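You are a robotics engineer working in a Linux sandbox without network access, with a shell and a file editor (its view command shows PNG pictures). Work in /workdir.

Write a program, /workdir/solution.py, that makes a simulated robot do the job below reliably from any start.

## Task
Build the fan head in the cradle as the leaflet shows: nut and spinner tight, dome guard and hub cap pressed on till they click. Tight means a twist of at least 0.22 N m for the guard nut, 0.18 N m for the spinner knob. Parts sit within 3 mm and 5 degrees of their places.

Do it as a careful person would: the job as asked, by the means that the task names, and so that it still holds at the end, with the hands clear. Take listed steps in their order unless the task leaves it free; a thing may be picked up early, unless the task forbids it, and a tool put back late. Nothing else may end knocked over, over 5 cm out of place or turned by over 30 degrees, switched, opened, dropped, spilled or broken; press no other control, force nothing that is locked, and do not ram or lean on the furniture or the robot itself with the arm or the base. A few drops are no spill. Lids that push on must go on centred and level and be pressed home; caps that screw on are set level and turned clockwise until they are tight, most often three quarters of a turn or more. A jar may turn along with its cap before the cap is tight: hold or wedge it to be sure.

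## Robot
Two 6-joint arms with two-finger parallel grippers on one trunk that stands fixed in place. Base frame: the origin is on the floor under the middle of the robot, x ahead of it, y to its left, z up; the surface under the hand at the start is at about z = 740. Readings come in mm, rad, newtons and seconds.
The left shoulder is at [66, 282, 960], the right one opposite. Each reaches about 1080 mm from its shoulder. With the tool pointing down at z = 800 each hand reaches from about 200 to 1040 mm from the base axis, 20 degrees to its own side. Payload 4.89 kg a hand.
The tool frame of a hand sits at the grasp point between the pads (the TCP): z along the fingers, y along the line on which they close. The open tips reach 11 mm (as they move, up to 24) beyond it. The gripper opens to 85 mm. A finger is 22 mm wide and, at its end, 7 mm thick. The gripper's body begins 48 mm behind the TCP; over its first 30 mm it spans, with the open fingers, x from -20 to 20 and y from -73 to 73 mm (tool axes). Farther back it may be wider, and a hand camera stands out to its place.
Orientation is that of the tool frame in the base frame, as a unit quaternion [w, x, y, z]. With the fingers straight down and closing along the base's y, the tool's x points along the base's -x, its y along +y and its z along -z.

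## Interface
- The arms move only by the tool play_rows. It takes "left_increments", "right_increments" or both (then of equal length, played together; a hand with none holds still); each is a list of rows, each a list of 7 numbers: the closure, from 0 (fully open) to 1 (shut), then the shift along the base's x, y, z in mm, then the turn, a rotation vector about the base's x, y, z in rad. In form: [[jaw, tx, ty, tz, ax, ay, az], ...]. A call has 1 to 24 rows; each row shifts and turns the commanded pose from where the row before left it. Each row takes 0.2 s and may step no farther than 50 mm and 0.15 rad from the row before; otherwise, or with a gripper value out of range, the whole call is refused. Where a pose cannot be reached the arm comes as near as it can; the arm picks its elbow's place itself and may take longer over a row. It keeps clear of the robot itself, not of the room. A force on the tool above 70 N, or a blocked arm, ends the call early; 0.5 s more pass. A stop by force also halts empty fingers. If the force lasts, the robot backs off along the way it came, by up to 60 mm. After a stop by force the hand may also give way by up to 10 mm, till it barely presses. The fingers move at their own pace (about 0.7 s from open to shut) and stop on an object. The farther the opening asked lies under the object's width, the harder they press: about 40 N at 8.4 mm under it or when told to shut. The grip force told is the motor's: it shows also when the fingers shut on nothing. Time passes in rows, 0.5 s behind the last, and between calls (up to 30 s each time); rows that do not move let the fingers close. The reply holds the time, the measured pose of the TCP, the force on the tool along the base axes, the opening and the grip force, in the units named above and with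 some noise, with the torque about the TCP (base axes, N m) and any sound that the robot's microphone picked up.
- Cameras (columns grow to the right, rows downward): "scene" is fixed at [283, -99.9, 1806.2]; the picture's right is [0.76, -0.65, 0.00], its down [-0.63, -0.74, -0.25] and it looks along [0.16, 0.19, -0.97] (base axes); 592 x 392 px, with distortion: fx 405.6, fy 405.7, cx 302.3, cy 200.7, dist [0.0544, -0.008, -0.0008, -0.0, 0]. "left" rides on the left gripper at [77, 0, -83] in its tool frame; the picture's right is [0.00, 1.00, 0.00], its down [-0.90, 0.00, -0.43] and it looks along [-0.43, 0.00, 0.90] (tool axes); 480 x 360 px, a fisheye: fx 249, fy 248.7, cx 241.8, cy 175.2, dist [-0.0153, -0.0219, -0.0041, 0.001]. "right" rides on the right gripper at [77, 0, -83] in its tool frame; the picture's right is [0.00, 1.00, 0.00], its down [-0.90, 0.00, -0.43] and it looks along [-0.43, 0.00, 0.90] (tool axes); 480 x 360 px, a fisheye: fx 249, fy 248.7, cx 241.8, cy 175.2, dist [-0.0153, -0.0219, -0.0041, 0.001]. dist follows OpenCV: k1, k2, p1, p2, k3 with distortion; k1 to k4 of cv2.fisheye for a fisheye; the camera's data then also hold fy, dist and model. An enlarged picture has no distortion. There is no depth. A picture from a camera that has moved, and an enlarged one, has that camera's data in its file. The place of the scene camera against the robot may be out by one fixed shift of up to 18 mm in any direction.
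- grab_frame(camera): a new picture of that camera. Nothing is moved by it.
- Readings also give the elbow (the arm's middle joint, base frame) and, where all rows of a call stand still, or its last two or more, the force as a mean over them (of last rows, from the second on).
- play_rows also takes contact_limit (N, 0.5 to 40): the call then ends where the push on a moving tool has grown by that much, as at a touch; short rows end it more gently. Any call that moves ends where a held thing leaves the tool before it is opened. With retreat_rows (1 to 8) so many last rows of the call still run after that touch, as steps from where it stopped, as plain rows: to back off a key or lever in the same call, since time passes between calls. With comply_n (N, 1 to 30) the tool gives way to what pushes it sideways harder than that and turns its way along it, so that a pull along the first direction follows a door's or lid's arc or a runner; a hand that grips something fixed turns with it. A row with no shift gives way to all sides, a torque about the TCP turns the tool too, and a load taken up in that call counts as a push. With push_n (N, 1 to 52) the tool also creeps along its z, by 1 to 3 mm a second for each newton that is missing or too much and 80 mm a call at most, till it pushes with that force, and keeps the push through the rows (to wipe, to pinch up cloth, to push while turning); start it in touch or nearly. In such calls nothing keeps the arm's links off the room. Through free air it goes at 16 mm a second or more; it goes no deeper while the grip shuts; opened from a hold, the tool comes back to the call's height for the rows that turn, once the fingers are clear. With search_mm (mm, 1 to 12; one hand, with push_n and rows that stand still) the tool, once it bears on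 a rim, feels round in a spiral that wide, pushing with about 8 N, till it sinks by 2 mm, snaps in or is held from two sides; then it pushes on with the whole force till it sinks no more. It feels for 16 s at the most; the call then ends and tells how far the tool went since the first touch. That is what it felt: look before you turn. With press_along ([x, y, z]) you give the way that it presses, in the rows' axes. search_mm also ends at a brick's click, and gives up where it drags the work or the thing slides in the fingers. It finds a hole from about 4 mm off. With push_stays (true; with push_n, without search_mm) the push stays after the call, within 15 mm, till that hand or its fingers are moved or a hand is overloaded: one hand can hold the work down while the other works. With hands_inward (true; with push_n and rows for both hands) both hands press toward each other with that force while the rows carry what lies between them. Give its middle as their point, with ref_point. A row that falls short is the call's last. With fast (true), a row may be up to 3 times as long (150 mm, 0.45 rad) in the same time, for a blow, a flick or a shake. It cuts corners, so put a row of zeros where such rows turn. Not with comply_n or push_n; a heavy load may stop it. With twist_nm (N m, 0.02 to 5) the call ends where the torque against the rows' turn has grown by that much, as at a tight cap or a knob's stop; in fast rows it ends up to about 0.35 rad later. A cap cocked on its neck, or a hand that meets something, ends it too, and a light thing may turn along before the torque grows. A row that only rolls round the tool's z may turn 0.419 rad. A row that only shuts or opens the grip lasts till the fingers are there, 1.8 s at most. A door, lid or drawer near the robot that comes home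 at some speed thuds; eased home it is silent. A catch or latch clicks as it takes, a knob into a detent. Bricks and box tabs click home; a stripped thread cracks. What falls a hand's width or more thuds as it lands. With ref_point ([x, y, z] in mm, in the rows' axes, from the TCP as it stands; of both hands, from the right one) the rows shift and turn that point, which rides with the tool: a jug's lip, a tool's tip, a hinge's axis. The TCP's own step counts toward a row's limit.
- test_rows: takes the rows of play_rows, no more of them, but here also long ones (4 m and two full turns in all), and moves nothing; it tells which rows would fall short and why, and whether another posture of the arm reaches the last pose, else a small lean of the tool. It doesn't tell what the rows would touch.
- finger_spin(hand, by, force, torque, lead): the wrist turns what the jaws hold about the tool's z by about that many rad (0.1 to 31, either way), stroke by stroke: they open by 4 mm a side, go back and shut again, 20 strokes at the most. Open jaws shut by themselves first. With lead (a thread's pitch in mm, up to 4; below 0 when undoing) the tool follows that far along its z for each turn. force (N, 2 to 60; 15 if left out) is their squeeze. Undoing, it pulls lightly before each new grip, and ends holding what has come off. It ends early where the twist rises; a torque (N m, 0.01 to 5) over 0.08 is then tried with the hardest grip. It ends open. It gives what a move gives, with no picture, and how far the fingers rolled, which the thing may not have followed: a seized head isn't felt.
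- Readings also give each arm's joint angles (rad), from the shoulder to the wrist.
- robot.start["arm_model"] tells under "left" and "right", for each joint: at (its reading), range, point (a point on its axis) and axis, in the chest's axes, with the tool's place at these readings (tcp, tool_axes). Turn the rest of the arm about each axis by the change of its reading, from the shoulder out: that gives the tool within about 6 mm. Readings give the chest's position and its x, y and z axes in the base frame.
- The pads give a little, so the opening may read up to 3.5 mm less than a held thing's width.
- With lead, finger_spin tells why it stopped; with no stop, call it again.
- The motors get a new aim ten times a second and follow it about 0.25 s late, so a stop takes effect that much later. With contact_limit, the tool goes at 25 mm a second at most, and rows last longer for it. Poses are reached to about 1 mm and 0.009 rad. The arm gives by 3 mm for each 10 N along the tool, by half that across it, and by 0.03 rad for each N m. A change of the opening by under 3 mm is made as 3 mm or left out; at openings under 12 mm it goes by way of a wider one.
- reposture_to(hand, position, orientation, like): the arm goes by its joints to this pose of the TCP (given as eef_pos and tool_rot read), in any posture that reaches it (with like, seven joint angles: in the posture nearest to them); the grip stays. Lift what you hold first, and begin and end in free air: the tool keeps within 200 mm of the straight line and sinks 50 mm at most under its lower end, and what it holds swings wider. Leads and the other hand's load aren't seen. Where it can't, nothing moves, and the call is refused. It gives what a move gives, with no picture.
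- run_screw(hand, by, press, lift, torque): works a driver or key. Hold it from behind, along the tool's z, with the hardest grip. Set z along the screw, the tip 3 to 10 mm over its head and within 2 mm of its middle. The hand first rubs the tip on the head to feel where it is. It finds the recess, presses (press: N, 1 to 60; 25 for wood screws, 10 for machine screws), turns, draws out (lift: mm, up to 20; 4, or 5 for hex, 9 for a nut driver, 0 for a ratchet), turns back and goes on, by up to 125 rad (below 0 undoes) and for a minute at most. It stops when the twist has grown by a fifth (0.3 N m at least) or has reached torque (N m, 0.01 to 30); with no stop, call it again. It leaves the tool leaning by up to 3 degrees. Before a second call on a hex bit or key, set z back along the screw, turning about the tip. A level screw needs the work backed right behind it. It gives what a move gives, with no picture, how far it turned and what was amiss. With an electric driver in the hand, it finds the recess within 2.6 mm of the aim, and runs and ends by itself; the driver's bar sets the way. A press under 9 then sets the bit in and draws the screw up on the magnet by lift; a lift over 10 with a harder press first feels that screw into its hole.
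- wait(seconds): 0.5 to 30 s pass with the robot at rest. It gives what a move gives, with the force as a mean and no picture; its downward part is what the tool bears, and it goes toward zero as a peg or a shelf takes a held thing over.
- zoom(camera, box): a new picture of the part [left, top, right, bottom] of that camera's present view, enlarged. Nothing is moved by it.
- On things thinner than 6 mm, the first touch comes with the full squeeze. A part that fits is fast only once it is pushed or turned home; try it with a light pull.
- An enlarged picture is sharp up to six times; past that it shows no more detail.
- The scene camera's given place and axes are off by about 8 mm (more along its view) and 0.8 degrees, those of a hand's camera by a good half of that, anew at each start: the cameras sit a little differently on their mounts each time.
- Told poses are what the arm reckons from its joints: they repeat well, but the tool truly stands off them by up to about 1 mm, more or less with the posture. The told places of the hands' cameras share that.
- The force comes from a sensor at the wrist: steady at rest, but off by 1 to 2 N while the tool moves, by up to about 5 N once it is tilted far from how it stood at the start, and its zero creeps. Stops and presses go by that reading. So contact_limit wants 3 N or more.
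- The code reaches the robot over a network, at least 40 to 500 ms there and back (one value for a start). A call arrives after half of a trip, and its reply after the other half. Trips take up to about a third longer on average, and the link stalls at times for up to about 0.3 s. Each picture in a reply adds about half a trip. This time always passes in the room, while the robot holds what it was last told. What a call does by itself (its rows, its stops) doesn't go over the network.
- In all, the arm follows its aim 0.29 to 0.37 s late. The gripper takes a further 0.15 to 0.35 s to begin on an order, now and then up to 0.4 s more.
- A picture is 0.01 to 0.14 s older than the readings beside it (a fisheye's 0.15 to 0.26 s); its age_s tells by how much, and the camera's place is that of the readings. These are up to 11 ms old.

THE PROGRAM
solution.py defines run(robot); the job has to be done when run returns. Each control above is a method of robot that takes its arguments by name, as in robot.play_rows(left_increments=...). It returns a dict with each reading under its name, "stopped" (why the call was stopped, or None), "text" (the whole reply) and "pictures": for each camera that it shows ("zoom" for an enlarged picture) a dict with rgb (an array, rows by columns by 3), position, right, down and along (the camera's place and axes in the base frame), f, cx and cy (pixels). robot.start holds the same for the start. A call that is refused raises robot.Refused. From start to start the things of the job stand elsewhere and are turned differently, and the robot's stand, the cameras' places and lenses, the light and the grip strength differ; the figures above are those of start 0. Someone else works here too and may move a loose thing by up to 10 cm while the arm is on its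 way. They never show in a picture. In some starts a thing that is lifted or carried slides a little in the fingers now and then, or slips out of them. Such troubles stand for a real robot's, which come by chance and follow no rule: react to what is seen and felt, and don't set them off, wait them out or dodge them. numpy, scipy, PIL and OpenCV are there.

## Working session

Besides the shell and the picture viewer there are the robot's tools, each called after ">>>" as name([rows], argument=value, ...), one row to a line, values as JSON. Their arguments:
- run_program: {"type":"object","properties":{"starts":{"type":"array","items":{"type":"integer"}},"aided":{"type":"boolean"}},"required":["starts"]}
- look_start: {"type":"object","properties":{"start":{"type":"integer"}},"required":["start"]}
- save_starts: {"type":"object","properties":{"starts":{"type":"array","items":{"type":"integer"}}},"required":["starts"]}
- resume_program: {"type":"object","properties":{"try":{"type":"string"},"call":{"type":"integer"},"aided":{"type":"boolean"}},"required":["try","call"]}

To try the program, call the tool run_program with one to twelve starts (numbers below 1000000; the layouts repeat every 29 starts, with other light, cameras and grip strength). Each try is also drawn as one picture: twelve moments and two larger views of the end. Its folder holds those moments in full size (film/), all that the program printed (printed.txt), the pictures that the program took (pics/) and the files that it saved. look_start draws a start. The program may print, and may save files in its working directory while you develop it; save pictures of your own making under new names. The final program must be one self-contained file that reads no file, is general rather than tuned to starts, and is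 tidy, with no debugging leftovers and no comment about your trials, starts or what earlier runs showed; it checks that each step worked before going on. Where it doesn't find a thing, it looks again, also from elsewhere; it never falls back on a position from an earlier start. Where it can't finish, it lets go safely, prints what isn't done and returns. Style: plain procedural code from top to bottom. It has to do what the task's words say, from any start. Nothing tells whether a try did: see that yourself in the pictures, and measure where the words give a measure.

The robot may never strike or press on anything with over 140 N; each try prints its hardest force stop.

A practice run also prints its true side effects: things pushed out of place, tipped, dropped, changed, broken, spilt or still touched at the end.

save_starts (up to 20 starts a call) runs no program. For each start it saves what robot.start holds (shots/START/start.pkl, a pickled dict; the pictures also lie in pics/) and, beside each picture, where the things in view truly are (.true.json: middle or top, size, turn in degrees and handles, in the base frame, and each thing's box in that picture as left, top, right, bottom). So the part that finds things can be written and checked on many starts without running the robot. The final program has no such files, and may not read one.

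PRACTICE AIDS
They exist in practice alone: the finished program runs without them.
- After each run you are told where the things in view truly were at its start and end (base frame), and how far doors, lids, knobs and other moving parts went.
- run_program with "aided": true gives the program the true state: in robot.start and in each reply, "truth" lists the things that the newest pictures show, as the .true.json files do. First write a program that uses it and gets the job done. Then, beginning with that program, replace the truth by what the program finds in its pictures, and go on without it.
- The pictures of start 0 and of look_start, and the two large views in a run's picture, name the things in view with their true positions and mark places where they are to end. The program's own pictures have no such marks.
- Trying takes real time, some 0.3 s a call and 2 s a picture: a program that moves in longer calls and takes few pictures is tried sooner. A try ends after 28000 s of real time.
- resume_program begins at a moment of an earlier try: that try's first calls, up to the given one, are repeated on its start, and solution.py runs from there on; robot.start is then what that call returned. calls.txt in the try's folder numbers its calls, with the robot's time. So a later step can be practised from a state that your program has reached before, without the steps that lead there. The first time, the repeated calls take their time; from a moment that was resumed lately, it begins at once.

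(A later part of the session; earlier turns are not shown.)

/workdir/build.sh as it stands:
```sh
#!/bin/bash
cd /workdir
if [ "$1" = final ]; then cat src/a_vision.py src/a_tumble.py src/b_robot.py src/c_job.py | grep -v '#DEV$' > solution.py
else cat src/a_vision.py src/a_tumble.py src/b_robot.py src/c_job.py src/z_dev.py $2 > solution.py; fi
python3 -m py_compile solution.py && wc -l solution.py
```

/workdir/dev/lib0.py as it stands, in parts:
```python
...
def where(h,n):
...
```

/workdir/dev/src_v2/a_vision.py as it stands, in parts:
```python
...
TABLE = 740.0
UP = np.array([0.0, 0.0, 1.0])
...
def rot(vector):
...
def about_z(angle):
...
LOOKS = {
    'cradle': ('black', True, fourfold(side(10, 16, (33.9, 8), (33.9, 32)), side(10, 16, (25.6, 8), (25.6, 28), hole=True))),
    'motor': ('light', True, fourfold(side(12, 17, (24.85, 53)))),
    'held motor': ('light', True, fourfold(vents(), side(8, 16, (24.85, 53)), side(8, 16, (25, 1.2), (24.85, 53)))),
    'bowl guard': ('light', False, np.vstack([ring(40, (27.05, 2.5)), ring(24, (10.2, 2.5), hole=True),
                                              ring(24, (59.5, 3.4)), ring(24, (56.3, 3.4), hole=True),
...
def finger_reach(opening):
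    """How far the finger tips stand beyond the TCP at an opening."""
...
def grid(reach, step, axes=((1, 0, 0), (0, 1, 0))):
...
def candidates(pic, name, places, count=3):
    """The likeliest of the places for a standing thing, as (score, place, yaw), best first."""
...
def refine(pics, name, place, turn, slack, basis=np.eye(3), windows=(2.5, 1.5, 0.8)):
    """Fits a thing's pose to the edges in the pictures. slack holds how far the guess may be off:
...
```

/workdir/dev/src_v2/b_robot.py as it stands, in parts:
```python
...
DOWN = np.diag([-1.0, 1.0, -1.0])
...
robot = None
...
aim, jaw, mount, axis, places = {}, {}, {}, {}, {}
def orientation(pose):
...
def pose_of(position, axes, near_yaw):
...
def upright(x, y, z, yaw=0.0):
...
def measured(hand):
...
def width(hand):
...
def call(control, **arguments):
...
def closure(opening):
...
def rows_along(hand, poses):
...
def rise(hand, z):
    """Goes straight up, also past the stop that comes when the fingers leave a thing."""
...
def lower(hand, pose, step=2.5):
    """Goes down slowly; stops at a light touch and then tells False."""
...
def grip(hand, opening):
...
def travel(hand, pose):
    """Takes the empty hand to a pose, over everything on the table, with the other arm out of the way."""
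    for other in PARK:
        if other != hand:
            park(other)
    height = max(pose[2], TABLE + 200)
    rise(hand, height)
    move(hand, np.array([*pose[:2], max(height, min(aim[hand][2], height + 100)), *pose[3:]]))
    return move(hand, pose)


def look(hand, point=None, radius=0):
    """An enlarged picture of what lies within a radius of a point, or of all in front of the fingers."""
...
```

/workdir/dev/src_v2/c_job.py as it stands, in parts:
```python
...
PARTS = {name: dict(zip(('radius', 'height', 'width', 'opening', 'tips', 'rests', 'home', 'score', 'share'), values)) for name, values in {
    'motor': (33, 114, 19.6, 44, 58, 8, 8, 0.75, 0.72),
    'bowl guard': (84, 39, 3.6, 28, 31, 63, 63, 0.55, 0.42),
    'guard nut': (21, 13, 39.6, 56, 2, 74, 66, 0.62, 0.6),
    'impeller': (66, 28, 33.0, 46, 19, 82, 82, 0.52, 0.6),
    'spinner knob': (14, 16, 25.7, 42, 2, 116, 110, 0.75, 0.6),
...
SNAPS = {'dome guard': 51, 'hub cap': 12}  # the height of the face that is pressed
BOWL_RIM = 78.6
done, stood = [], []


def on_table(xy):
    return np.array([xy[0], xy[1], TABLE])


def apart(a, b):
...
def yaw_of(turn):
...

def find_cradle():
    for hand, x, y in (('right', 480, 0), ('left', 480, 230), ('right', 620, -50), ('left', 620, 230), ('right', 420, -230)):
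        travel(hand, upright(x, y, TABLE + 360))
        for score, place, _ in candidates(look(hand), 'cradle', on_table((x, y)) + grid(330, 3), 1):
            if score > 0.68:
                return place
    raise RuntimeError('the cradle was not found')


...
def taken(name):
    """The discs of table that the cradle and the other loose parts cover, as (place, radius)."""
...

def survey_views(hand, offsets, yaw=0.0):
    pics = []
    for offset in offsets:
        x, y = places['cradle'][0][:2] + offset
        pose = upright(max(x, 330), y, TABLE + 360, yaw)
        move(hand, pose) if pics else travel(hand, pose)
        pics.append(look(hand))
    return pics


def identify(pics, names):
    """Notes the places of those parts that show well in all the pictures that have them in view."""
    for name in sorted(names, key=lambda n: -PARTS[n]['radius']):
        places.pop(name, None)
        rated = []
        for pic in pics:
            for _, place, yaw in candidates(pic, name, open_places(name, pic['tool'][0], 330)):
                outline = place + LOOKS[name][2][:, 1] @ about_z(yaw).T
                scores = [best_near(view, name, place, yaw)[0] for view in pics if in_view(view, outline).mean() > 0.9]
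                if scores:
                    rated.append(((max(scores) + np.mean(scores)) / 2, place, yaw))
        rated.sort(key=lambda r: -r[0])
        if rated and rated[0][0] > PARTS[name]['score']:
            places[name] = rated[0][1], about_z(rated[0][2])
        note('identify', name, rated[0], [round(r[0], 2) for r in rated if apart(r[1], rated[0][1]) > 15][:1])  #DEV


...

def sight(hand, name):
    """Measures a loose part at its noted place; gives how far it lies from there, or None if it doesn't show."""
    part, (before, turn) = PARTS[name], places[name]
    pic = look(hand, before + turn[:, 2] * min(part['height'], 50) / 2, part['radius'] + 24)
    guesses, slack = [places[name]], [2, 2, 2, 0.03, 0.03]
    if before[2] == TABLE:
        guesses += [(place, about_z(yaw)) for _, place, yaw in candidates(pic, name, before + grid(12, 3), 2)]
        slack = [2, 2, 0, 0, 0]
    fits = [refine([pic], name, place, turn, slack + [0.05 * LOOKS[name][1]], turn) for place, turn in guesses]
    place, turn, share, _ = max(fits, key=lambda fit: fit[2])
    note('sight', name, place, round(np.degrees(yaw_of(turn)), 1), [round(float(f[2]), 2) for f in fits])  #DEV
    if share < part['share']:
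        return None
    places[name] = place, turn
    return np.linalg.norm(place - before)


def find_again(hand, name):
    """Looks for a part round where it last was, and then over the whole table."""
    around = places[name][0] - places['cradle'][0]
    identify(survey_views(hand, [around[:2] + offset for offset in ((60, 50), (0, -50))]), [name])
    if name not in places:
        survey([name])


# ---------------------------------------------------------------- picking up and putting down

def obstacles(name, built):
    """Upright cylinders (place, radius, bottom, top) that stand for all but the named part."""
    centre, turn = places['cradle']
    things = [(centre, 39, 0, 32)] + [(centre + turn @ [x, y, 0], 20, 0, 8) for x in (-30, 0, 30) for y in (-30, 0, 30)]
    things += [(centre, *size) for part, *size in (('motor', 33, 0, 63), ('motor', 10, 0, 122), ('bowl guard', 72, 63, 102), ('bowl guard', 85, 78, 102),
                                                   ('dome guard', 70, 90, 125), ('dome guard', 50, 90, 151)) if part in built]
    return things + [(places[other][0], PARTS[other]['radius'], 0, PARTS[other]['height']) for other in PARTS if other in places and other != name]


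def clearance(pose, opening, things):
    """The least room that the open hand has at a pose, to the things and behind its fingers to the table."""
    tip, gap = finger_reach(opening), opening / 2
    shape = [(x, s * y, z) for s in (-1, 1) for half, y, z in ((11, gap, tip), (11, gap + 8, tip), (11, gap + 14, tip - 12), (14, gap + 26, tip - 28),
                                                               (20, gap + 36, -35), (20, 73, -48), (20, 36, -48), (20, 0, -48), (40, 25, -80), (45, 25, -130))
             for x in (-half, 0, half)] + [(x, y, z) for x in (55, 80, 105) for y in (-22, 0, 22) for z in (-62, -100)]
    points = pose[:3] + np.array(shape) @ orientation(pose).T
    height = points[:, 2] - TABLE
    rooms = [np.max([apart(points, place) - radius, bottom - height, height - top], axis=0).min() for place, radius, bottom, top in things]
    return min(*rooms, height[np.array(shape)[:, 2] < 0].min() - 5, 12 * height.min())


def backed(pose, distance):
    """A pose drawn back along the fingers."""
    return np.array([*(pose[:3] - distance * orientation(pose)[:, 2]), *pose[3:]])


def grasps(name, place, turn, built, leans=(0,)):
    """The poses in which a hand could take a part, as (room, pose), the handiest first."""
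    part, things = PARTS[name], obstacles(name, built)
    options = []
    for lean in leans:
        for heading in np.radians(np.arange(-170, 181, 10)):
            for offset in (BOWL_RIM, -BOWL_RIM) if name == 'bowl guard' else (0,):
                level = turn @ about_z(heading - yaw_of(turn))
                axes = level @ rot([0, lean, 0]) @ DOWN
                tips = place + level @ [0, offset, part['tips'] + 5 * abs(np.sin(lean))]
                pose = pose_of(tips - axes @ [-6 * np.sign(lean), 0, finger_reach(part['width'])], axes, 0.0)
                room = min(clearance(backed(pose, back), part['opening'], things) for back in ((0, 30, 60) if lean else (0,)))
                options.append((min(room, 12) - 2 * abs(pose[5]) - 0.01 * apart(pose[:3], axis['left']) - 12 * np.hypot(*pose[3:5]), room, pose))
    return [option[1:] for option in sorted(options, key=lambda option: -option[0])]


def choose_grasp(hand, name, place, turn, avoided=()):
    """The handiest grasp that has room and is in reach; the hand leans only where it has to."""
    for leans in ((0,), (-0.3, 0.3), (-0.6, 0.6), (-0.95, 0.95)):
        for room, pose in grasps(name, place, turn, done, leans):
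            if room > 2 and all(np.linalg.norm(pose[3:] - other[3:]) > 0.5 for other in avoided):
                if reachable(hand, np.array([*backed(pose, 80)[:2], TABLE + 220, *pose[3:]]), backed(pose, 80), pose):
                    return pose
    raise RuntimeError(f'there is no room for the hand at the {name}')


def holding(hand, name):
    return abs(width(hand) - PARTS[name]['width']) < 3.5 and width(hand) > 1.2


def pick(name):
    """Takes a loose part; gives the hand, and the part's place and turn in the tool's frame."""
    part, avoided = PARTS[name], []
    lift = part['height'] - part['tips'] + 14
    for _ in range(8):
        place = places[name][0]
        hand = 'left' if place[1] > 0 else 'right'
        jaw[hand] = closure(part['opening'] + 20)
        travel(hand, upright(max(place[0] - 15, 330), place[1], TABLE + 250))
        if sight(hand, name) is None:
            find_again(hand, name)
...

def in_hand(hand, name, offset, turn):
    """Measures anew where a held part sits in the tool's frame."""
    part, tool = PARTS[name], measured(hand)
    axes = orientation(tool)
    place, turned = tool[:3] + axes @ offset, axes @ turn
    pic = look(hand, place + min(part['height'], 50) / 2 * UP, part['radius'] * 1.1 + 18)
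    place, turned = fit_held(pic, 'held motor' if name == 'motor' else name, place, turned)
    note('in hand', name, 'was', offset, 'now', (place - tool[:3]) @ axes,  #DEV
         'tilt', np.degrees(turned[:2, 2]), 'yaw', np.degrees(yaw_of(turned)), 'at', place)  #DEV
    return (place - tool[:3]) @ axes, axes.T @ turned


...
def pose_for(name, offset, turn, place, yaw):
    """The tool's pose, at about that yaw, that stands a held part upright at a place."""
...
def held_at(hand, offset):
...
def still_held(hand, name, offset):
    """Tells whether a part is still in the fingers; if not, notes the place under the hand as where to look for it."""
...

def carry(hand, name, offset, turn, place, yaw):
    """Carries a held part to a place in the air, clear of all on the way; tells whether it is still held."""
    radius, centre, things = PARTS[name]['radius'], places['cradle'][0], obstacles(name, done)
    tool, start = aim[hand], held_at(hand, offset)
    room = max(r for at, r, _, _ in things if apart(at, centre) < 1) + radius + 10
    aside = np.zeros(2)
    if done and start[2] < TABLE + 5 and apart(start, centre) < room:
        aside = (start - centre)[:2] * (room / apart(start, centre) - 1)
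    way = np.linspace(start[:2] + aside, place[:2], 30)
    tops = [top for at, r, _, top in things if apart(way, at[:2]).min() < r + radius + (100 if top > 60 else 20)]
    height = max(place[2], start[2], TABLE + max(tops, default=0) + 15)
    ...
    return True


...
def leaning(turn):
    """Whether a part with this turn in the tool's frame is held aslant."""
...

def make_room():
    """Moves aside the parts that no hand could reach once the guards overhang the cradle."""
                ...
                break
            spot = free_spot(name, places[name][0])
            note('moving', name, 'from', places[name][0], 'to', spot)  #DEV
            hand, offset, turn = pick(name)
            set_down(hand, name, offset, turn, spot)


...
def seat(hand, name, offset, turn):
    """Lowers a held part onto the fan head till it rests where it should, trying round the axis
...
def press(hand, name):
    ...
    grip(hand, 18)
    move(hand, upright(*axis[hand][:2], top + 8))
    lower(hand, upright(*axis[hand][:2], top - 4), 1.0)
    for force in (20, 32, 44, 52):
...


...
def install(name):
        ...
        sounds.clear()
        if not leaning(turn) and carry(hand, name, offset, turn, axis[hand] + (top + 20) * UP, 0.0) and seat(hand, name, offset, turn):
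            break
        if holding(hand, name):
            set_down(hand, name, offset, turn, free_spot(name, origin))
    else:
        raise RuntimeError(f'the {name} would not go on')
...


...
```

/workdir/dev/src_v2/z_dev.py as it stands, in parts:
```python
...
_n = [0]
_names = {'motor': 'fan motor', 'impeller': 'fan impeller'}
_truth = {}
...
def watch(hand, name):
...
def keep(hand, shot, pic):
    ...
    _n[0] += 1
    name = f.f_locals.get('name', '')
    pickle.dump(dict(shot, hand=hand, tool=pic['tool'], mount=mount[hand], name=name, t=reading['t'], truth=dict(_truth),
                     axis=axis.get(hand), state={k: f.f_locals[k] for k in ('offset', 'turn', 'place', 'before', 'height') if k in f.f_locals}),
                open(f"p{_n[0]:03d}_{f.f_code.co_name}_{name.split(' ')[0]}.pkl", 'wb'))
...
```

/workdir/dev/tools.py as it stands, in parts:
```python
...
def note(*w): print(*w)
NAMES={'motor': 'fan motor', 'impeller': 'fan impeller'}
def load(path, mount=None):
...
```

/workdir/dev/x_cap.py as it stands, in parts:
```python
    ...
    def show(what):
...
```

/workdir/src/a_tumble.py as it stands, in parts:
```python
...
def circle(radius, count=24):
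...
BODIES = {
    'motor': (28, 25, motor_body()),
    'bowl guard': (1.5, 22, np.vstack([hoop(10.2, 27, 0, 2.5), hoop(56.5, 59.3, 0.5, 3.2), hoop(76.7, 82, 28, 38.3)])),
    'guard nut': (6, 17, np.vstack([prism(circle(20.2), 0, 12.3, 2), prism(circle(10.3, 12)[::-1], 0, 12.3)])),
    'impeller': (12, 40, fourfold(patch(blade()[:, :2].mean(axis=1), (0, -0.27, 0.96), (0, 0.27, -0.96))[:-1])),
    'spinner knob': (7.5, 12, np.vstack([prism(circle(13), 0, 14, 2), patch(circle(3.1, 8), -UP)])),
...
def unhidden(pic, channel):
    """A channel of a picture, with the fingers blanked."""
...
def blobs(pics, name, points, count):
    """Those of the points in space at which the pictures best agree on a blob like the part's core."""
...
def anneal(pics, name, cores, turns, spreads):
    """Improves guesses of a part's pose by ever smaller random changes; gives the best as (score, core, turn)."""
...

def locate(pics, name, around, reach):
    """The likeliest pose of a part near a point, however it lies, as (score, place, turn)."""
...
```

View /workdir/dev/m1.png

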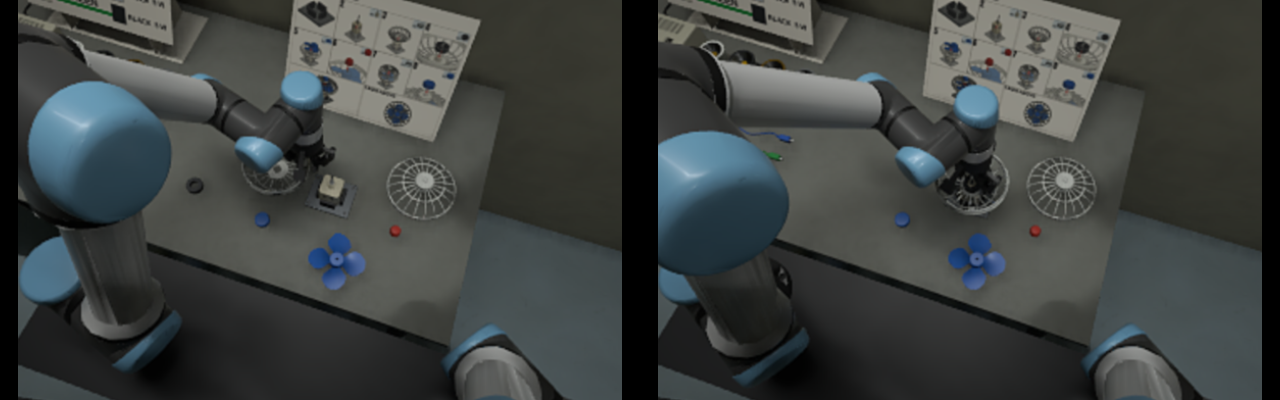

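```bash
cd /workdir && python3 - <<'EOF'
import re
p='src/c_job.py'
s=open(p).read()
def rep(a,b,new):
    global s
    i=s.index(a); j=s.index(b,i)
    s=s[:i]+new+s[j:]

s=s.replace("""BOWL_RIM = 78.6
""","""BOWL_RIM = 78.6
# The room that the larger parts take up, as rings (inner radius, outer radius, bottom, top).
BULK = {'motor': [(0, 33, 0, 55), (0, 10, 0, 114)],
        'bowl guard': [(0, 60, 0, 3), (62, 72, 0, 15), (70, 85, 15, 39)],
        'impeller': [(0, 66, 0, 19), (0, 17, 0, 28)],
        'dome guard': [(0, 85, 0, 20), (0, 70, 0, 32), (0, 52, 0, 41), (0, 23, 0, 58)]}
""")
s=s.replace("""def find_cradle():""","""def tilt_of(turn):
    return np.arccos(np.clip(turn[2, 2], -1, 1))


def lowest(name, turn):
    \"\"\"The height of a turned part's lowest point over the middle of its foot.\"\"\"
    return (BODIES[name][2][:, 0] @ turn[2]).min()


def hand_for(place):
    return 'left' if place[1] > 0 else 'right'


def find_cradle():""",1)

rep("def survey_views(","def identify(",'''def views(hand, poses, point=None, radius=0):
    pics = []
    for pose in poses:
        pose[0] = max(pose[0], 330)
        move(hand, pose) if pics else travel(hand, pose)
        pics.append(look(hand, point, radius))
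    return pics


def survey_views(hand, offsets, yaw):
    return views(hand, [upright(*(places['cradle'][0] + [*offset, 360]), yaw) for offset in offsets])


''')

rep("def sight(","# ---------------------------------------------------------------- picking",'''def sight(hand, name):
    """Measures a standing part at its noted place; gives how far it is from there, or None if it doesn't show."""
    part, before = PARTS[name], places[name][0]
    pic = look(hand, before + UP * min(part['height'], 50) / 2, part['radius'] + 24)
    guesses = [places[name]] + [(place, about_z(yaw)) for _, place, yaw in candidates(pic, name, before + grid(12, 3), 2)]
    fits = [refine([pic], name, place, turn, [2, 2, 0, 0, 0, 0.05 * LOOKS[name][1]]) for place, turn in guesses]
    place, turn, share, _ = max(fits, key=lambda fit: fit[2])
    note('sight', name, place, round(np.degrees(yaw_of(turn)), 1), [round(float(f[2]), 2) for f in fits])  #DEV
    if share < part['share']:
        return None
    places[name] = place, turn
    return np.linalg.norm(place - before)


def find_again(name):
    """Finds a part that has moved or fallen, however it lies: round where it last was, then farther out."""
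    last = on_table(places[name][0])
    for station in ((0, 0), (0, 220), (0, -220), (-160, 110), (-160, -110), (160, 110), (160, -110)):
        around = last + [*station, 0]
        hand = hand_for(around)
        jaw[hand] = 0.0
        pics = views(hand, [upright(*(around + [x, y, 360])) for x, y in ((0, -110), (-90, 0), (0, 110), (50, 0))], around, 210)
        for score, core, turn in locate(pics, name, around, 170)[:2]:
            if score > 0.3:
                height = max(core[2] + 130, TABLE + 200)
                pics = views(hand, [upright(core[0] + x, core[1], height, yaw) for x, yaw in ((0, -1.3), (0, 0), (60, 0), (0, 1.3))],
                             core, PARTS[name]['radius'] * 1.2 + 25)
                score, core, turn = locate(pics, name, core, 16, turn)[0]
                if score > 0.4:
                    places[name] = core - BODIES[name][0] * turn[:, 2], turn
                    return
    raise RuntimeError(f'the {name} is lost')


''')

rep("def obstacles(","def backed(",'''def obstacles(name, built):
    """Upright rings (x, y, inner radius, outer radius, bottom, top) that stand for all but the named part."""
    centre, turn = places['cradle']
    things = [(*centre[:2], 0, 39, 0, 32)] + [(*(centre + turn @ [x, y, 0])[:2], 0, 20, 0, 8) for x in (-30, 0, 30) for y in (-30, 0, 30)]
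    for other, part in PARTS.items():
        if other != name and (other in built or other in places):
            place, foot = (centre, part['home']) if other in built else (places[other][0], 0)
            things += [(*place[:2], inner, outer, foot + bottom, foot + top)
                       for inner, outer, bottom, top in BULK.get(other, [(0, part['radius'], 0, part['height'])])]
    return np.array(things)


def inside(point, *more):
    """How far a point lies inside the stretch of table where the parts stood at first."""
    hull = cv2.convexHull(np.float32([*np.vstack([place + circle(radius) for place, radius in stood])[:, :2], *more]))
    return cv2.pointPolygonTest(hull, (float(point[0]), float(point[1])), True)


def hand_points(pose, opening):
    """Points on the outside of the hand, its camera and the wrist; the first twelve lie on the finger tips."""
    tip, gap, axes = finger_reach(opening), opening / 2, orientation(pose)
    shape = [(x, s * y, z) for half, y, z in ((11, gap, tip), (11, gap + 8, tip), (11, gap + 14, tip - 12), (14, gap + 26, tip - 28),
                                              (20, gap + 36, -35), (20, 73, -48), (20, 36, -48), (20, 0, -48), (40, 25, -80), (45, 25, -130))
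             for s in (-1, 1) for x in (-half, 0, half)] + [(x, y, z) for x in (55, 80, 105) for y in (-22, 0, 22) for z in (-62, -100)]
    wrist = pose[:3] - 242 * axes[:, 2]
    across = np.cross(UP, wrist - [60, np.copysign(290, pose[1]), 0])
    across, link = (v / np.linalg.norm(v) for v in (across, np.cross(across, axes[:, 2])))
    joints = [wrist + a * link + b * across - 50 * UP for a in (-50, 25, 100, 150) for b in (-130, -50, 0, 50, 130) if a > 50 or abs(b) < 60]
    return np.vstack([pose[:3] + np.array(shape) @ axes.T, joints])


def clearance(pose, opening, things):
    """The least room that the hand has at a pose. The finger tips need little of it below them,
    and the wrist may not lean out over the unknown things round the parts."""
    points = hand_points(pose, opening)[:, None]
    height, radius = points[..., 2] - TABLE, apart(points, np.pad(things[:, :2], ((0, 0), (0, 1))))
    keen = np.where(np.arange(len(points)) < 12, 6, 1)[:, None]
    inner, outer, bottom, top = things[:, 2:].T
    room = min(np.max([inner - radius, radius - outer, bottom - height, keen * (height - top)], axis=0).min(), (keen * height).min())
    if np.hypot(*pose[3:5]) > 0.1:
        shoulders = (0, 300), (0, -300)
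        room = min(room, 50 + inside(backed(pose, 242), *shoulders) - min(inside(pose, *shoulders), 0))
    return room


''')

rep("def grasps(","def in_hand(",'''def grasps(name, place, turn, built, leans=(0,)):
    """The poses in which a hand could take a part, as (room, pose), the handiest first. The hand
    may lean against the part's axis about the line on which the fingers close."""
    part, things = PARTS[name], obstacles(name, built)
    up, floor = (turn[:, 2], part['tips']) if name in BULK else (UP, lowest(name, turn) + part['tips'])
    upturn = about_z(np.arctan2(turn[1, 2], turn[0, 2])) @ rot([0, tilt_of(turn), 0])
    options = []
    for lean in leans:
        for heading in np.radians(np.arange(-180, 180, 10)):
            level = upturn @ about_z(heading)
            axes = level @ rot([0, lean, 0]) @ DOWN
            if tilt_of(-axes) > STEEPEST or (name not in BULK and abs(axes[2, 1]) > 0.1 + abs(turn[2, 2]) ** 8):
                continue
            for offset in (BOWL_RIM, -BOWL_RIM) if name == 'bowl guard' else (0,):
                tips = level @ [0, offset, part['tips'] + 5] + 7 * axes[:, 2]
                tips += up * max(0, floor - tips @ up + abs(up @ axes[:, :2]) @ [11, part['width'] / 2])
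                pose = pose_of(place + tips - finger_reach(part['width']) * axes[:, 2], axes, 0.0)
                room = min(clearance(backed(pose, back), part['opening'], things) for back in (0, 20, 40, 70))
                cost = 2 * abs(pose[5]) + 0.01 * apart(pose[:3], axis['left']) + 10 * tilt_of(-axes) ** 2 + 12 * lean ** 2
                options.append((min(room, 12) - cost, room, pose))
    return [option[1:] for option in sorted(options, key=lambda option: -option[0])]


def first_in_reach(hand, options, least):
    """The first of the (room, pose) options with that much room that the hand can come down to."""
    for pose in [pose for room, pose in options if room > least and abs(pose[5]) < 3][:60]:
        if reachable(hand, np.array([*backed(pose, 80)[:2], TABLE + 240, *pose[3:]]), backed(pose, 80), pose):
            return pose


def choose_grasp(hand, name, avoided):
    """The handiest grasp that has room and is in reach; the hand leans against the part only where it has to."""
    place, turn = places[name]
    slanted = np.arange(-2.6, 2.7, 0.2) if name not in BULK else np.arange(-1, 1.1, 0.2) if name == 'motor' else np.arange(-0.6, 0.7, 0.2)
    for leans, least in [((0,), 2)] * (tilt_of(turn) < 0.5) + [(slanted, 2), (slanted, -4)]:
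        options = [(room, pose) for room, pose in grasps(name, place, turn, done, leans)
                   if all(np.linalg.norm(pose[3:] - other[3:]) > 0.5 for other in avoided)]
        pose = first_in_reach(hand, options, least)
        if pose is not None:
            note('grasp', name, pose, 'room', next(r for r, p in options if p is pose))  #DEV
            return pose
    raise RuntimeError(f'there is no room for the hand at the {name}')


def holding(hand, name):
    return abs(width(hand) - PARTS[name]['width']) < 3.5 and width(hand) > 1.2


def approach(hand, name, pose):
    """Brings the open fingers to just over a part; tells whether they got there untouched."""
    over = PARTS[name]['height'] - PARTS[name]['tips'] + 14
    jaw[hand] = closure(PARTS[name]['opening'])
    return travel(hand, backed(pose, max(80, over + 30))) and move(hand, backed(pose, over + 30)) and lower(hand, backed(pose, over))


def close_on(hand, name, pose):
    """Goes the last way to a grasp and shuts the fingers. Gives the part's place and turn in the tool's frame, or None."""
    if lower(hand, pose) or np.linalg.norm(measured(hand)[:3] - pose[:3]) < 2.5:
        grip(hand, 0)
        if holding(hand, name):
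            tool, (place, turn) = measured(hand), places.pop(name)
            watch(hand, name)  #DEV
            return (place - tool[:3]) @ orientation(tool), orientation(tool).T @ turn
        grip(hand, PARTS[name]['opening'])
    note('MISSED', name, measured(hand) - pose, width(hand))  #DEV


def pick(name):
    """Takes a part that stands on the table; gives the hand, and the part's place and turn in the tool's frame."""
    avoided = []
    for _ in range(8):
        hand = hand_for(places[name][0])
        jaw[hand] = closure(PARTS[name]['opening'] + 20)
        travel(hand, upright(max(places[name][0][0] - 15, 330), places[name][0][1], TABLE + 250))
        if sight(hand, name) is not None:
            pose, place = choose_grasp(hand, name, avoided), places[name][0]
            moved = sight(hand, name) if approach(hand, name, pose) else None
            if moved is not None and moved < 3:
                pose[:3] += places[name][0] - place
                move(hand, aim[hand] + [*(places[name][0] - place), 0, 0, 0])
                held = close_on(hand, name, pose)
                if held:
                    return hand, *held
            if moved is None or moved < 3:
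                avoided = avoided[-1:] + [pose]
            move(hand, backed(aim[hand], 60))
            if moved is not None and moved >= 3:
                continue
        stand_up(name)
    raise RuntimeError(f'the {name} could not be picked up')


''')

rep("def carry(","def make_room(",'''def carry(hand, name, offset, turn, goal):
    """Carries a held part, clear of all on the way, till the tool is at a pose; tells whether it is still held."""
    radius, centre, things = PARTS[name]['radius'], places['cradle'][0], obstacles(name, done)
    tool, start = aim[hand], held_at(hand, offset + BODIES[name][0] * turn[:, 2])
    poses, room = [backed(tool, 14)], PARTS['bowl guard']['radius'] + radius + 11
    if 'bowl guard' in done and start[2] < TABLE + 60 and apart(start, centre) < room:
        poses.append(poses[0] + [*(start - centre)[:2] * (room / apart(start, centre) - 1), 0, 0, 0, 0])
    way = np.linspace(poses[-1], goal, 30)
    feet = np.array([pose[:3] + orientation(pose) @ offset for pose in way])
    dip = max(pose[2] - min(foot[2] + lowest(name, orientation(pose) @ turn), hand_points(pose, width(hand))[:, 2].min()) for pose, foot in zip(way, feet))
    slant = max(np.hypot(*tool[3:5]), np.hypot(*goal[3:5]))
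    tops = [top for *at, _, outer, _, top in things if apart(feet[:, :2], at).min() < outer + radius + (100 if top > 60 else 20) + 150 * slant]
    height = max(goal[2], poses[0][2], TABLE + max(tops, default=0) + 15 + dip)
    poses = poses * (len(poses) > 1 or slant > 0.1) + [np.array([*pose[:2], height, *pose[3:]]) for pose in (poses[-1], goal)]
    for pose in poses + [goal] * (height > goal[2] + 1):
        arrived = move(hand, pose)
        if not still_held(hand, name, offset):
            return False
        if not (arrived or move(hand, pose, step=10)):
            raise RuntimeError(f'the {name} could not be carried')
    return True


def roomy(name, place):
    """Whether an upright hand could still take a part from a place when its turn comes."""
    built = list(PARTS)[:list(PARTS).index(name)]
    return any(room > 11.9 and abs(pose[5]) < 1.8 for room, pose in grasps(name, place, np.eye(3), built))


def free_spot(name, near):
    """A roomy place for a part on the stretch of table where the parts stood at first."""
    centre, radius = places['cradle'][0], PARTS[name]['radius']
    spots = centre + grid(400, 10)
    spots = spots[(apart(spots, centre) > max(170, 100 + radius)) & (spots[:, 0] > 320)]
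    room = np.min([apart(spots, place) - r for place, r in taken(name)], axis=0) - radius
    merit = 10 * np.minimum(room, 35) + 20 * np.minimum([inside(spot) - radius for spot in spots], 5) - apart(spots, near)
    spots = spots[np.argsort(-merit)[:200]]
    return next((spot for spot in spots if roomy(name, spot)), spots[0])


def lean_of(turn):
    """How far the hand leans against the axis of a held part with this turn in the tool's frame."""
    return np.arctan2(turn[0, 2], -turn[2, 2])


def set_down(hand, name, offset, turn, near):
    """Puts a held part on a free spot of the table, as upright as the hand can turn it; tells whether it stands there."""
    spot, things, lean, opening = free_spot(name, near), obstacles(name, done), lean_of(turn), PARTS[name]['opening']
    options = []
    for kept in np.linspace(np.clip(lean, -STEEPEST, STEEPEST), 0, int(abs(lean) / 0.15) + 1):
        for yaw in np.radians(np.arange(-170, 171, 10)):
            axes = about_z(yaw) @ rot([0, kept, 0]) @ DOWN
            core = axes @ (offset + BODIES[name][0] * turn[:, 2])
            pose = pose_of(spot - [*core[:2], axes[2] @ offset + lowest(name, axes @ turn)], axes, 0.0)
            pose[2] += max(0, TABLE + 2 - hand_points(pose, PARTS[name]['width'])[:12, 2].min())
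            room = clearance(pose, opening, things)
            options.append((min(room, 12) + 30 * abs(kept) - abs(yaw) - abs(yaw - aim[hand][5]), room, pose))
    pose = first_in_reach(hand, [option[1:] for option in sorted(options, key=lambda option: -option[0])], 2)
    note('set down', name, 'lean', lean, 'at', pose)  #DEV
    if pose is None:
        raise RuntimeError(f'there is no room to put the {name} down')
    stands = carry(hand, name, offset, turn, pose + [0, 0, 20, 0, 0, 0])
    if stands:
        lower(hand, pose - [0, 0, 8, 0, 0, 0], 1.5)
        turned = orientation(measured(hand)) @ turn
        places[name], stands = (on_table(held_at(hand, offset)), about_z(yaw_of(turned))), tilt_of(turned) < 0.1
    watch(None, None)  #DEV
    grip(hand, opening)
    rise(hand, TABLE + 200)
    return stands


def stand_up(name):
    """Finds a part that has moved or fallen and, unless it stands on the table, stands it there."""
    avoided = []
    for _ in range(8):
        find_again(name)
        place, turn = places[name]
        if tilt_of(turn) < (0.05 if name in BULK else 0.2) and place[2] < TABLE + 4:
            places[name] = on_table(place), about_z(yaw_of(turn))
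            return
        hand = hand_for(place)
        pose = choose_grasp(hand, name, avoided)
        held = approach(hand, name, pose) and close_on(hand, name, pose)
        if held:
            set_down(hand, name, *held, place)
        else:
            move(hand, backed(aim[hand], 60))
        avoided = [] if held else avoided + [pose]
    raise RuntimeError(f'the {name} could not be stood up')


''')
s=s.replace("""            spot = free_spot(name, places[name][0])
            note('moving', name, 'from', places[name][0], 'to', spot)  #DEV
            hand, offset, turn = pick(name)
            set_down(hand, name, offset, turn, spot)
""","""            note('moving', name, 'from', places[name][0])  #DEV
            hand, offset, turn = pick(name)
            if not set_down(hand, name, offset, turn, held_at(hand, offset)):
                stand_up(name)
""")
s=s.replace("""        if not leaning(turn) and carry(hand, name, offset, turn, axis[hand] + (top + 20) * UP, 0.0) and seat(hand, name, offset, turn):
            break
        if holding(hand, name):
            set_down(hand, name, offset, turn, free_spot(name, origin))
""","""        if abs(lean_of(turn)) < 0.1:
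            if carry(hand, name, offset, turn, pose_for(name, offset, turn, axis[hand] + (top + 20) * UP, 0.0)) and seat(hand, name, offset, turn):
                break
        if holding(hand, name):
            set_down(hand, name, offset, turn, origin)
        stand_up(name)
""")
s=s.replace("""done, stood = [], []
""","""STEEPEST = 0.9  # how far the hand may lean from the upright
done, stood = [], []
""")
s=s.replace("""    move(hand, upright(*axis[hand][:2], top + 8))
    lower(hand, upright(*axis[hand][:2], top - 4), 1.0)""","""    move(hand, upright(*axis[hand][:2], top + 5))
    lower(hand, upright(*axis[hand][:2], top - 4), 0.5)""")
open(p,'w').write(s)

p='src/b_robot.py'
s=open(p).read()
s=s.replace("    height = max(pose[2], TABLE + 200)\n","    height = max(pose[2], TABLE + 200 + 70 * max(np.hypot(*pose[3:5]), np.hypot(*aim[hand][3:5])))\n")
open(p,'w').write(s)

p='src/a_tumble.py'
s=open(p).read()
i=s.index("def locate(")
s=s[:i]+'''def locate(pics, name, around, reach, guess=None):
    """The likeliest poses of a part's core near a point, however the part lies, as (score, core, turn), best first."""
    pics = [dict(pic, seen=unhidden(pic, LOOKS[name][0])) for pic in pics]
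    turns = Rotation.random(1500, 0).as_matrix()
    if name not in ('motor', 'spinner knob', 'hub cap'):
        turns[turns[:, 2, 2] < 0, :, 1:] *= -1
    if guess is None:
        points = np.vstack([around + grid(reach, 4) + z * UP for z in range(2, 165, 5)])
        starts = [(core, turns) for core in blobs(pics, name, points, 12)]
    else:
        starts = [(around, turns), (around, guess[None])]
    found = [anneal(pics, name, core + 0 * turns[:, 0], turns, (7, 6, 5, 4, 3, 2)) for core, turns in starts]
    found = sorted(found, key=lambda f: -f[0])[:4]
    if name in ('spinner knob', 'hub cap'):
        found += [(score, core, turn * [1, -1, -1]) for score, core, turn in found]
    found = [anneal(pics, name, core[None], turn[None], (4, 3, 2, 2, 1.5, 1, 1, 0.7, 0.7)) for _, core, turn in found]
    found = sorted(found, key=lambda f: -f[0])
    return [f for k, f in enumerate(found) if all(np.linalg.norm(f[1] - better[1]) > 20 for better in found[:k])]
'''
open(p,'w').write(s)
EOF
cat > dev/x_drop.py <<'EOF'


# ---- drop harness: opens the fingers somewhere on the level part of a carry
import sys
_move, _locate, _drops = move, locate, {}
_dice = [None]
DROPS = 2


def move(hand, pose, step=40.0, **options):
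    f = sys._getframe(1)
    if f.f_code.co_name == 'carry' and f.f_back.f_code.co_name == 'install' and apart(pose[:3], aim[hand][:3]) > 70 and pose[2] - aim[hand][2] < 8 and aim[hand][2] > TABLE + 90:
        name = f.f_locals['name']
        if _dice[0] is None:
            _dice[0] = np.random.default_rng(int(abs(robot.start['pictures']['scene']['position'][0]) * 1000))
        if _drops.get(name, 0) < DROPS:
            _drops[name] = _drops.get(name, 0) + 1
            count = int(np.linalg.norm((pose - aim[hand])[:3]) / step) + 1
            rows = rows_along(hand, list(np.linspace(aim[hand], pose, count + 1)) + [pose] * 2)
            k = max(0, count - 1 - int(_dice[0].integers(0, 4)))
            for row in rows[k:]:
                row[0] = closure(PARTS[name]['width'] + 25)
            call('play_rows', **{hand + '_increments': rows})
            call('wait', seconds=1)
            aim[hand] = measured(hand)
            grip(hand, 0)
            note('DROPPED', name, 'row', k, 'of', count)
            return False
    return _move(hand, pose, step, **options)


def locate(pics, name, around, reach, guess=None):
    found = _locate(pics, name, around, reach, guess)
    t = _truth.get(_names.get(name, name))
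    def off(f):
        return np.linalg.norm(f[1] + f[2][:, 2] * (PARTS[name]['height'] / 2 - BODIES[name][0]) - t['centre']), np.degrees(tilt_of(f[2])) - (min(t['tilt'], 180 - t['tilt']) if name == 'guard nut' else t['tilt'])
    note('locate', name, 'close' if guess is not None else 'wide', f'p{_n[0]}', [(round(float(f[0]), 2), *(np.round(off(f)).astype(int).tolist() if t else [f[1].round().tolist()])) for f in found[:3]],
         'true', t and (np.round(t['centre'] - places['cradle'][0]).astype(int).tolist(), t['tilt']))
    if t and (off(found[0])[0] > (4 if guess is not None else 12) or (guess is not None and abs(off(found[0])[1]) > 12) or found[0][0] < 0.4):
        turns = Rotation.random(60000, 1).as_matrix()
        turns = turns[abs(np.degrees(np.arccos(turns[:, 2, 2])) - (min(t['tilt'], 180 - t['tilt']) if name == 'guard nut' else t['tilt'])) < 5][:2000]
        seen = [dict(pic, seen=unhidden(pic, LOOKS[name][0])) for pic in pics]
        best = anneal(seen, name, t['centre'] - turns[:, :, 2] * (PARTS[name]['height'] / 2 - BODIES[name][0]), turns, (2.5, 2, 1.5, 1, 0.7))
        note('   HELPED', round(float(best[0]), 2), np.round(off(best)))
        return [(1.0, *best[1:])]
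    return found
EOF
sed -i "s/    name = f.f_locals.get('name', '')/    if f.f_code.co_name == 'views':\n        f = f.f_back\n    name = f.f_locals.get('name', '')/; s/for k in ('offset', 'turn', 'place', 'before', 'height')/for k in ('offset', 'turn', 'place', 'before', 'height', 'around', 'core')/; s/axis=axis.get(hand), state/axis=axis.get(hand), places=dict(places), done=list(done), state/" src/z_dev.py
./build.sh dev dev/x_drop.py
cat > dev/t_grasp.py <<'EOF'
exec(open('/workdir/dev/tools.py').read())
import time
places.update({'cradle':(on_table((490,70)),np.eye(3)),'dome guard':(on_table((523,-99)),np.eye(3)),'hub cap':(on_table((355,-209)),np.eye(3)),'impeller':(on_table((355,146)),np.eye(3)),'bowl guard':(on_table((539,353)),np.eye(3))})
stood.extend(taken(None)); axis['left']=axis['right']=places['cradle'][0]
del places['bowl guard']; done.extend(['motor','bowl guard'])
def reachable(*a): return True
def carry(*a): raise StopIteration
aim['left']=upright(400,300,900)
for name,place,turn in (('spinner knob',(450,300,740),np.eye(3)),('spinner knob',(450,300,756),rot([0,np.pi,0])),('spinner knob',(450,300,753),rot([1.1,1.1,0])),('hub cap',(450,300,758),rot([0,1.57,0])),('motor',(450,300,765),rot([0,1.57,0])),('guard nut',(525,70,806),np.eye(3)),('guard nut',(490,140,740),np.eye(3)),('dome guard',(500,5,810),rot([0.96,0,0])),('impeller',(355,146,740),np.eye(3)),('bowl guard',(480,300,740),np.eye(3))):
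    places[name]=np.array(place,float),turn
    t=time.time()
    try:
        pose=choose_grasp('left',name,[])
        a=orientation(pose); aim['left']=pose
        p,tn=places.pop(name)
        set_down('left',name,(p-pose[:3])@a,a.T@tn,p)
    except StopIteration: pass
    except RuntimeError as e: print(e)
    print('   ',round(time.time()-t,1))
EOF
python3 dev/t_grasp.py
```

```text
1246 solution.pyTraceback (most recent call last):
  File "/workdir/dev/t_grasp.py", line 13, in <module>
    pose=choose_grasp('left',name,[])
  File "<string>", line 273, in choose_grasp
TypeError: can't multiply sequence by non-int of type 'numpy.bool'
```

```bash
cd /workdir && python3 - <<'EOF'
p='src/c_job.py'
s=open(p).read()
s=s.replace("""    slanted = np.arange(-2.6, 2.7, 0.2) if name not in BULK else np.arange(-1, 1.1, 0.2) if name == 'motor' else np.arange(-0.6, 0.7, 0.2)
    for leans, least in [((0,), 2)] * (tilt_of(turn) < 0.5) + [(slanted, 2), (slanted, -4)]:
""","""    most = 2.6 if name not in BULK else 1.0 if name == 'motor' else 0.6
    for most, least in (0 if tilt_of(turn) < 0.5 else most, 2), (most, 2), (most, -4):
""").replace("grasps(name, place, turn, done, leans)\n","grasps(name, place, turn, done, np.arange(-most, most + 0.1, 0.2))\n")
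s=s.replace("""    poses = poses * (len(poses) > 1 or slant > 0.1) + [np.array([*pose[:2], height, *pose[3:]]) for pose in (poses[-1], goal)]
    for pose in poses + [goal] * (height > goal[2] + 1):
""","""    lifted = [np.array([*pose[:2], height, *pose[3:]]) for pose in (poses[-1], goal)]
    for pose in (poses if len(poses) > 1 else []) + lifted + ([goal] if height > goal[2] + 1 else []):
""").replace("    poses, room = [backed(tool, 14)], PARTS","    poses, room = [tool + [0, 0, 12, 0, 0, 0]], PARTS")
open(p,'w').write(s)
EOF
python3 dev/t_grasp.py
```

```text
grasp spinner knob [450.   300.   765.78   0.    -0.     0.  ] room 15.667460238872764
set down spinner knob lean 0.0 at [450.   300.   765.78   0.    -0.     0.  ]
    0.4
grasp spinner knob [459.81 294.33 768.96   0.37   0.64  -0.52] room 14.078299287554614
set down spinner knob lean -2.4 at [434.   309.24 767.96  -0.34  -0.58  -0.52]
    1.0
grasp spinner knob [463.08 286.92 766.9    0.53   0.53  -0.79] room 12.002230618168255
set down spinner knob lean -0.7999999999999985 at [441.07 307.49 767.64  -0.41  -0.49  -0.7 ]
    0.5
grasp hub cap [465.59 300.   771.41   0.     0.57   0.  ] room 18.36279845502588
set down hub cap lean -0.9999999999999987 at [441.4  300.   767.13   0.    -0.6    0.  ]
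    0.5
there is no room for the hand at the motor
    0.2
grasp guard nut [518.99  70.   832.94   0.    -0.4    0.  ] room 4.101863897786302
set down guard nut lean -0.39999999999999813 at [583.99 210.   766.94   0.    -0.4    0.  ]
    1.1
grasp guard nut [491.51 148.58 766.73  -0.59   0.1    1.4 ] room 4.079473241142239
set down guard nut lean 0.6000000000000025 at [528.19 242.98 766.73  -0.21   0.56   0.35]
    1.1
grasp dome guard [498.99 -46.2  852.85   0.56  -0.07  -1.43] room 16.58679862714034
set down dome guard lean -0.39999999999999986 at [ 437.09 -104.95  806.51   -0.35   -0.2    -1.05]
    0.5
grasp impeller [355.   146.   782.18   0.    -0.     0.  ] room 22.823930553472223
set down impeller lean 0.0 at [390.   -70.   780.25   0.    -0.     0.  ]
    0.4
grasp bowl guard [480.   221.4  795.13   0.    -0.     0.  ] room 43.51574511768422
set down bowl guard lean 0.0 at [ 450.   -188.6   795.13    0.     -0.      0.  ]
    0.5
```

```bash
cd /workdir && cat > dev/t_leaf.py <<'EOF'
exec(open('/workdir/dev/tools.py').read())
import json
out=[]
for k in range(29):
    f=glob.glob(f'/workdir/shots/{k}/pics/*.true.json')+glob.glob(f'/workdir/shots/{k}/*.true.json')
    th={}
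    for p in f:
        j=json.load(open(p))
        for t in (j if isinstance(j,list) else j.get('things',[])): th[t['name']]=t
    if k==0: print({n:(t.get('centre'),t.get('size'),t.get('tilt')) for n,t in th.items() if n.split()[-1] not in ('motor','guard','nut','impeller','knob','cap')})
    if 'leaflet' not in th: continue
    stood[:]=[(on_table(th[NAMES.get(n,n)]['centre']),PARTS[n]['radius']) for n in PARTS if NAMES.get(n,n) in th]
    L=th['leaflet']; a=np.radians(L['yaw']); u=np.array([np.cos(a),np.sin(a)])
    d=[-inside(np.array(L['centre'][:2])+s*u,(0,300),(0,-300)) for s in np.linspace(-0.5,0.5,9)*max(L['size'][:2])]
    out.append((k,len(stood),int(min(d))))
print(out)
EOF
python3 dev/t_leaf.py
```

```text
{'leaflet': ([808.0, 19.0, 873.0], [420.0, 193.0, 265.0], 0), 'blue plug': ([485.0, 471.0, 747.0], [14.0, 14.0, 48.0], 90), 'green plug': ([430.0, 471.0, 747.0], [14.0, 14.0, 48.0], 90), 'red plug': ([375.0, 459.0, 747.0], [14.0, 14.0, 48.0], 90)}
[(0, 7, 170), (1, 7, 181), (2, 7, 170), (3, 7, 175), (4, 7, 150), (5, 7, 147), (6, 7, 147), (7, 7, 143), (8, 7, 131), (9, 7, 183), (10, 7, 165), (11, 7, 156), (12, 7, 160), (13, 7, 170), (14, 7, 159), (15, 7, 156), (16, 7, 140), (17, 7, 135), (18, 7, 180), (19, 7, 129), (20, 7, 185), (21, 7, 189), (22, 7, 150), (23, 7, 145), (24, 7, 113), (25, 7, 146), (26, 7, 143), (27, 7, 153), (28, 7, 149)]
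```

```bash
cd /workdir && python3 - <<'EOF'
p='src/c_job.py'
s=open(p).read()
s=s.replace("""        shoulders = (0, 300), (0, -300)
        room = min(room, 50 + inside(backed(pose, 242), *shoulders) - min(inside(pose, *shoulders), 0))
""","""        wrist, shoulders = backed(pose, 242), ((0, 300), (0, -300))
        room = min(room, 0.45 * (wrist[2] - TABLE) + inside(wrist, *shoulders) - min(inside(pose, *shoulders), 0))
""")
s=s.replace("1.0 if name == 'motor' else 0.6","1.4 if name == 'motor' else 0.6")
s=s.replace("+ 10 * tilt_of(-axes) ** 2 + 12 * lean ** 2","+ 10 * tilt_of(-axes) ** 2 + 12 * (lean - 0.1) ** 2")
open(p,'w').write(s)
EOF
python3 dev/t_grasp.py | grep motor; ./build.sh dev dev/x_drop.py
```

```text
grasp motor [530.26 300.   779.44   0.     0.57   0.  ] room 25.242678691264928
set down motor lean -0.9999999999999999 at [440.91 300.   823.8    0.    -0.9    0.  ]
1246 solution.py
```

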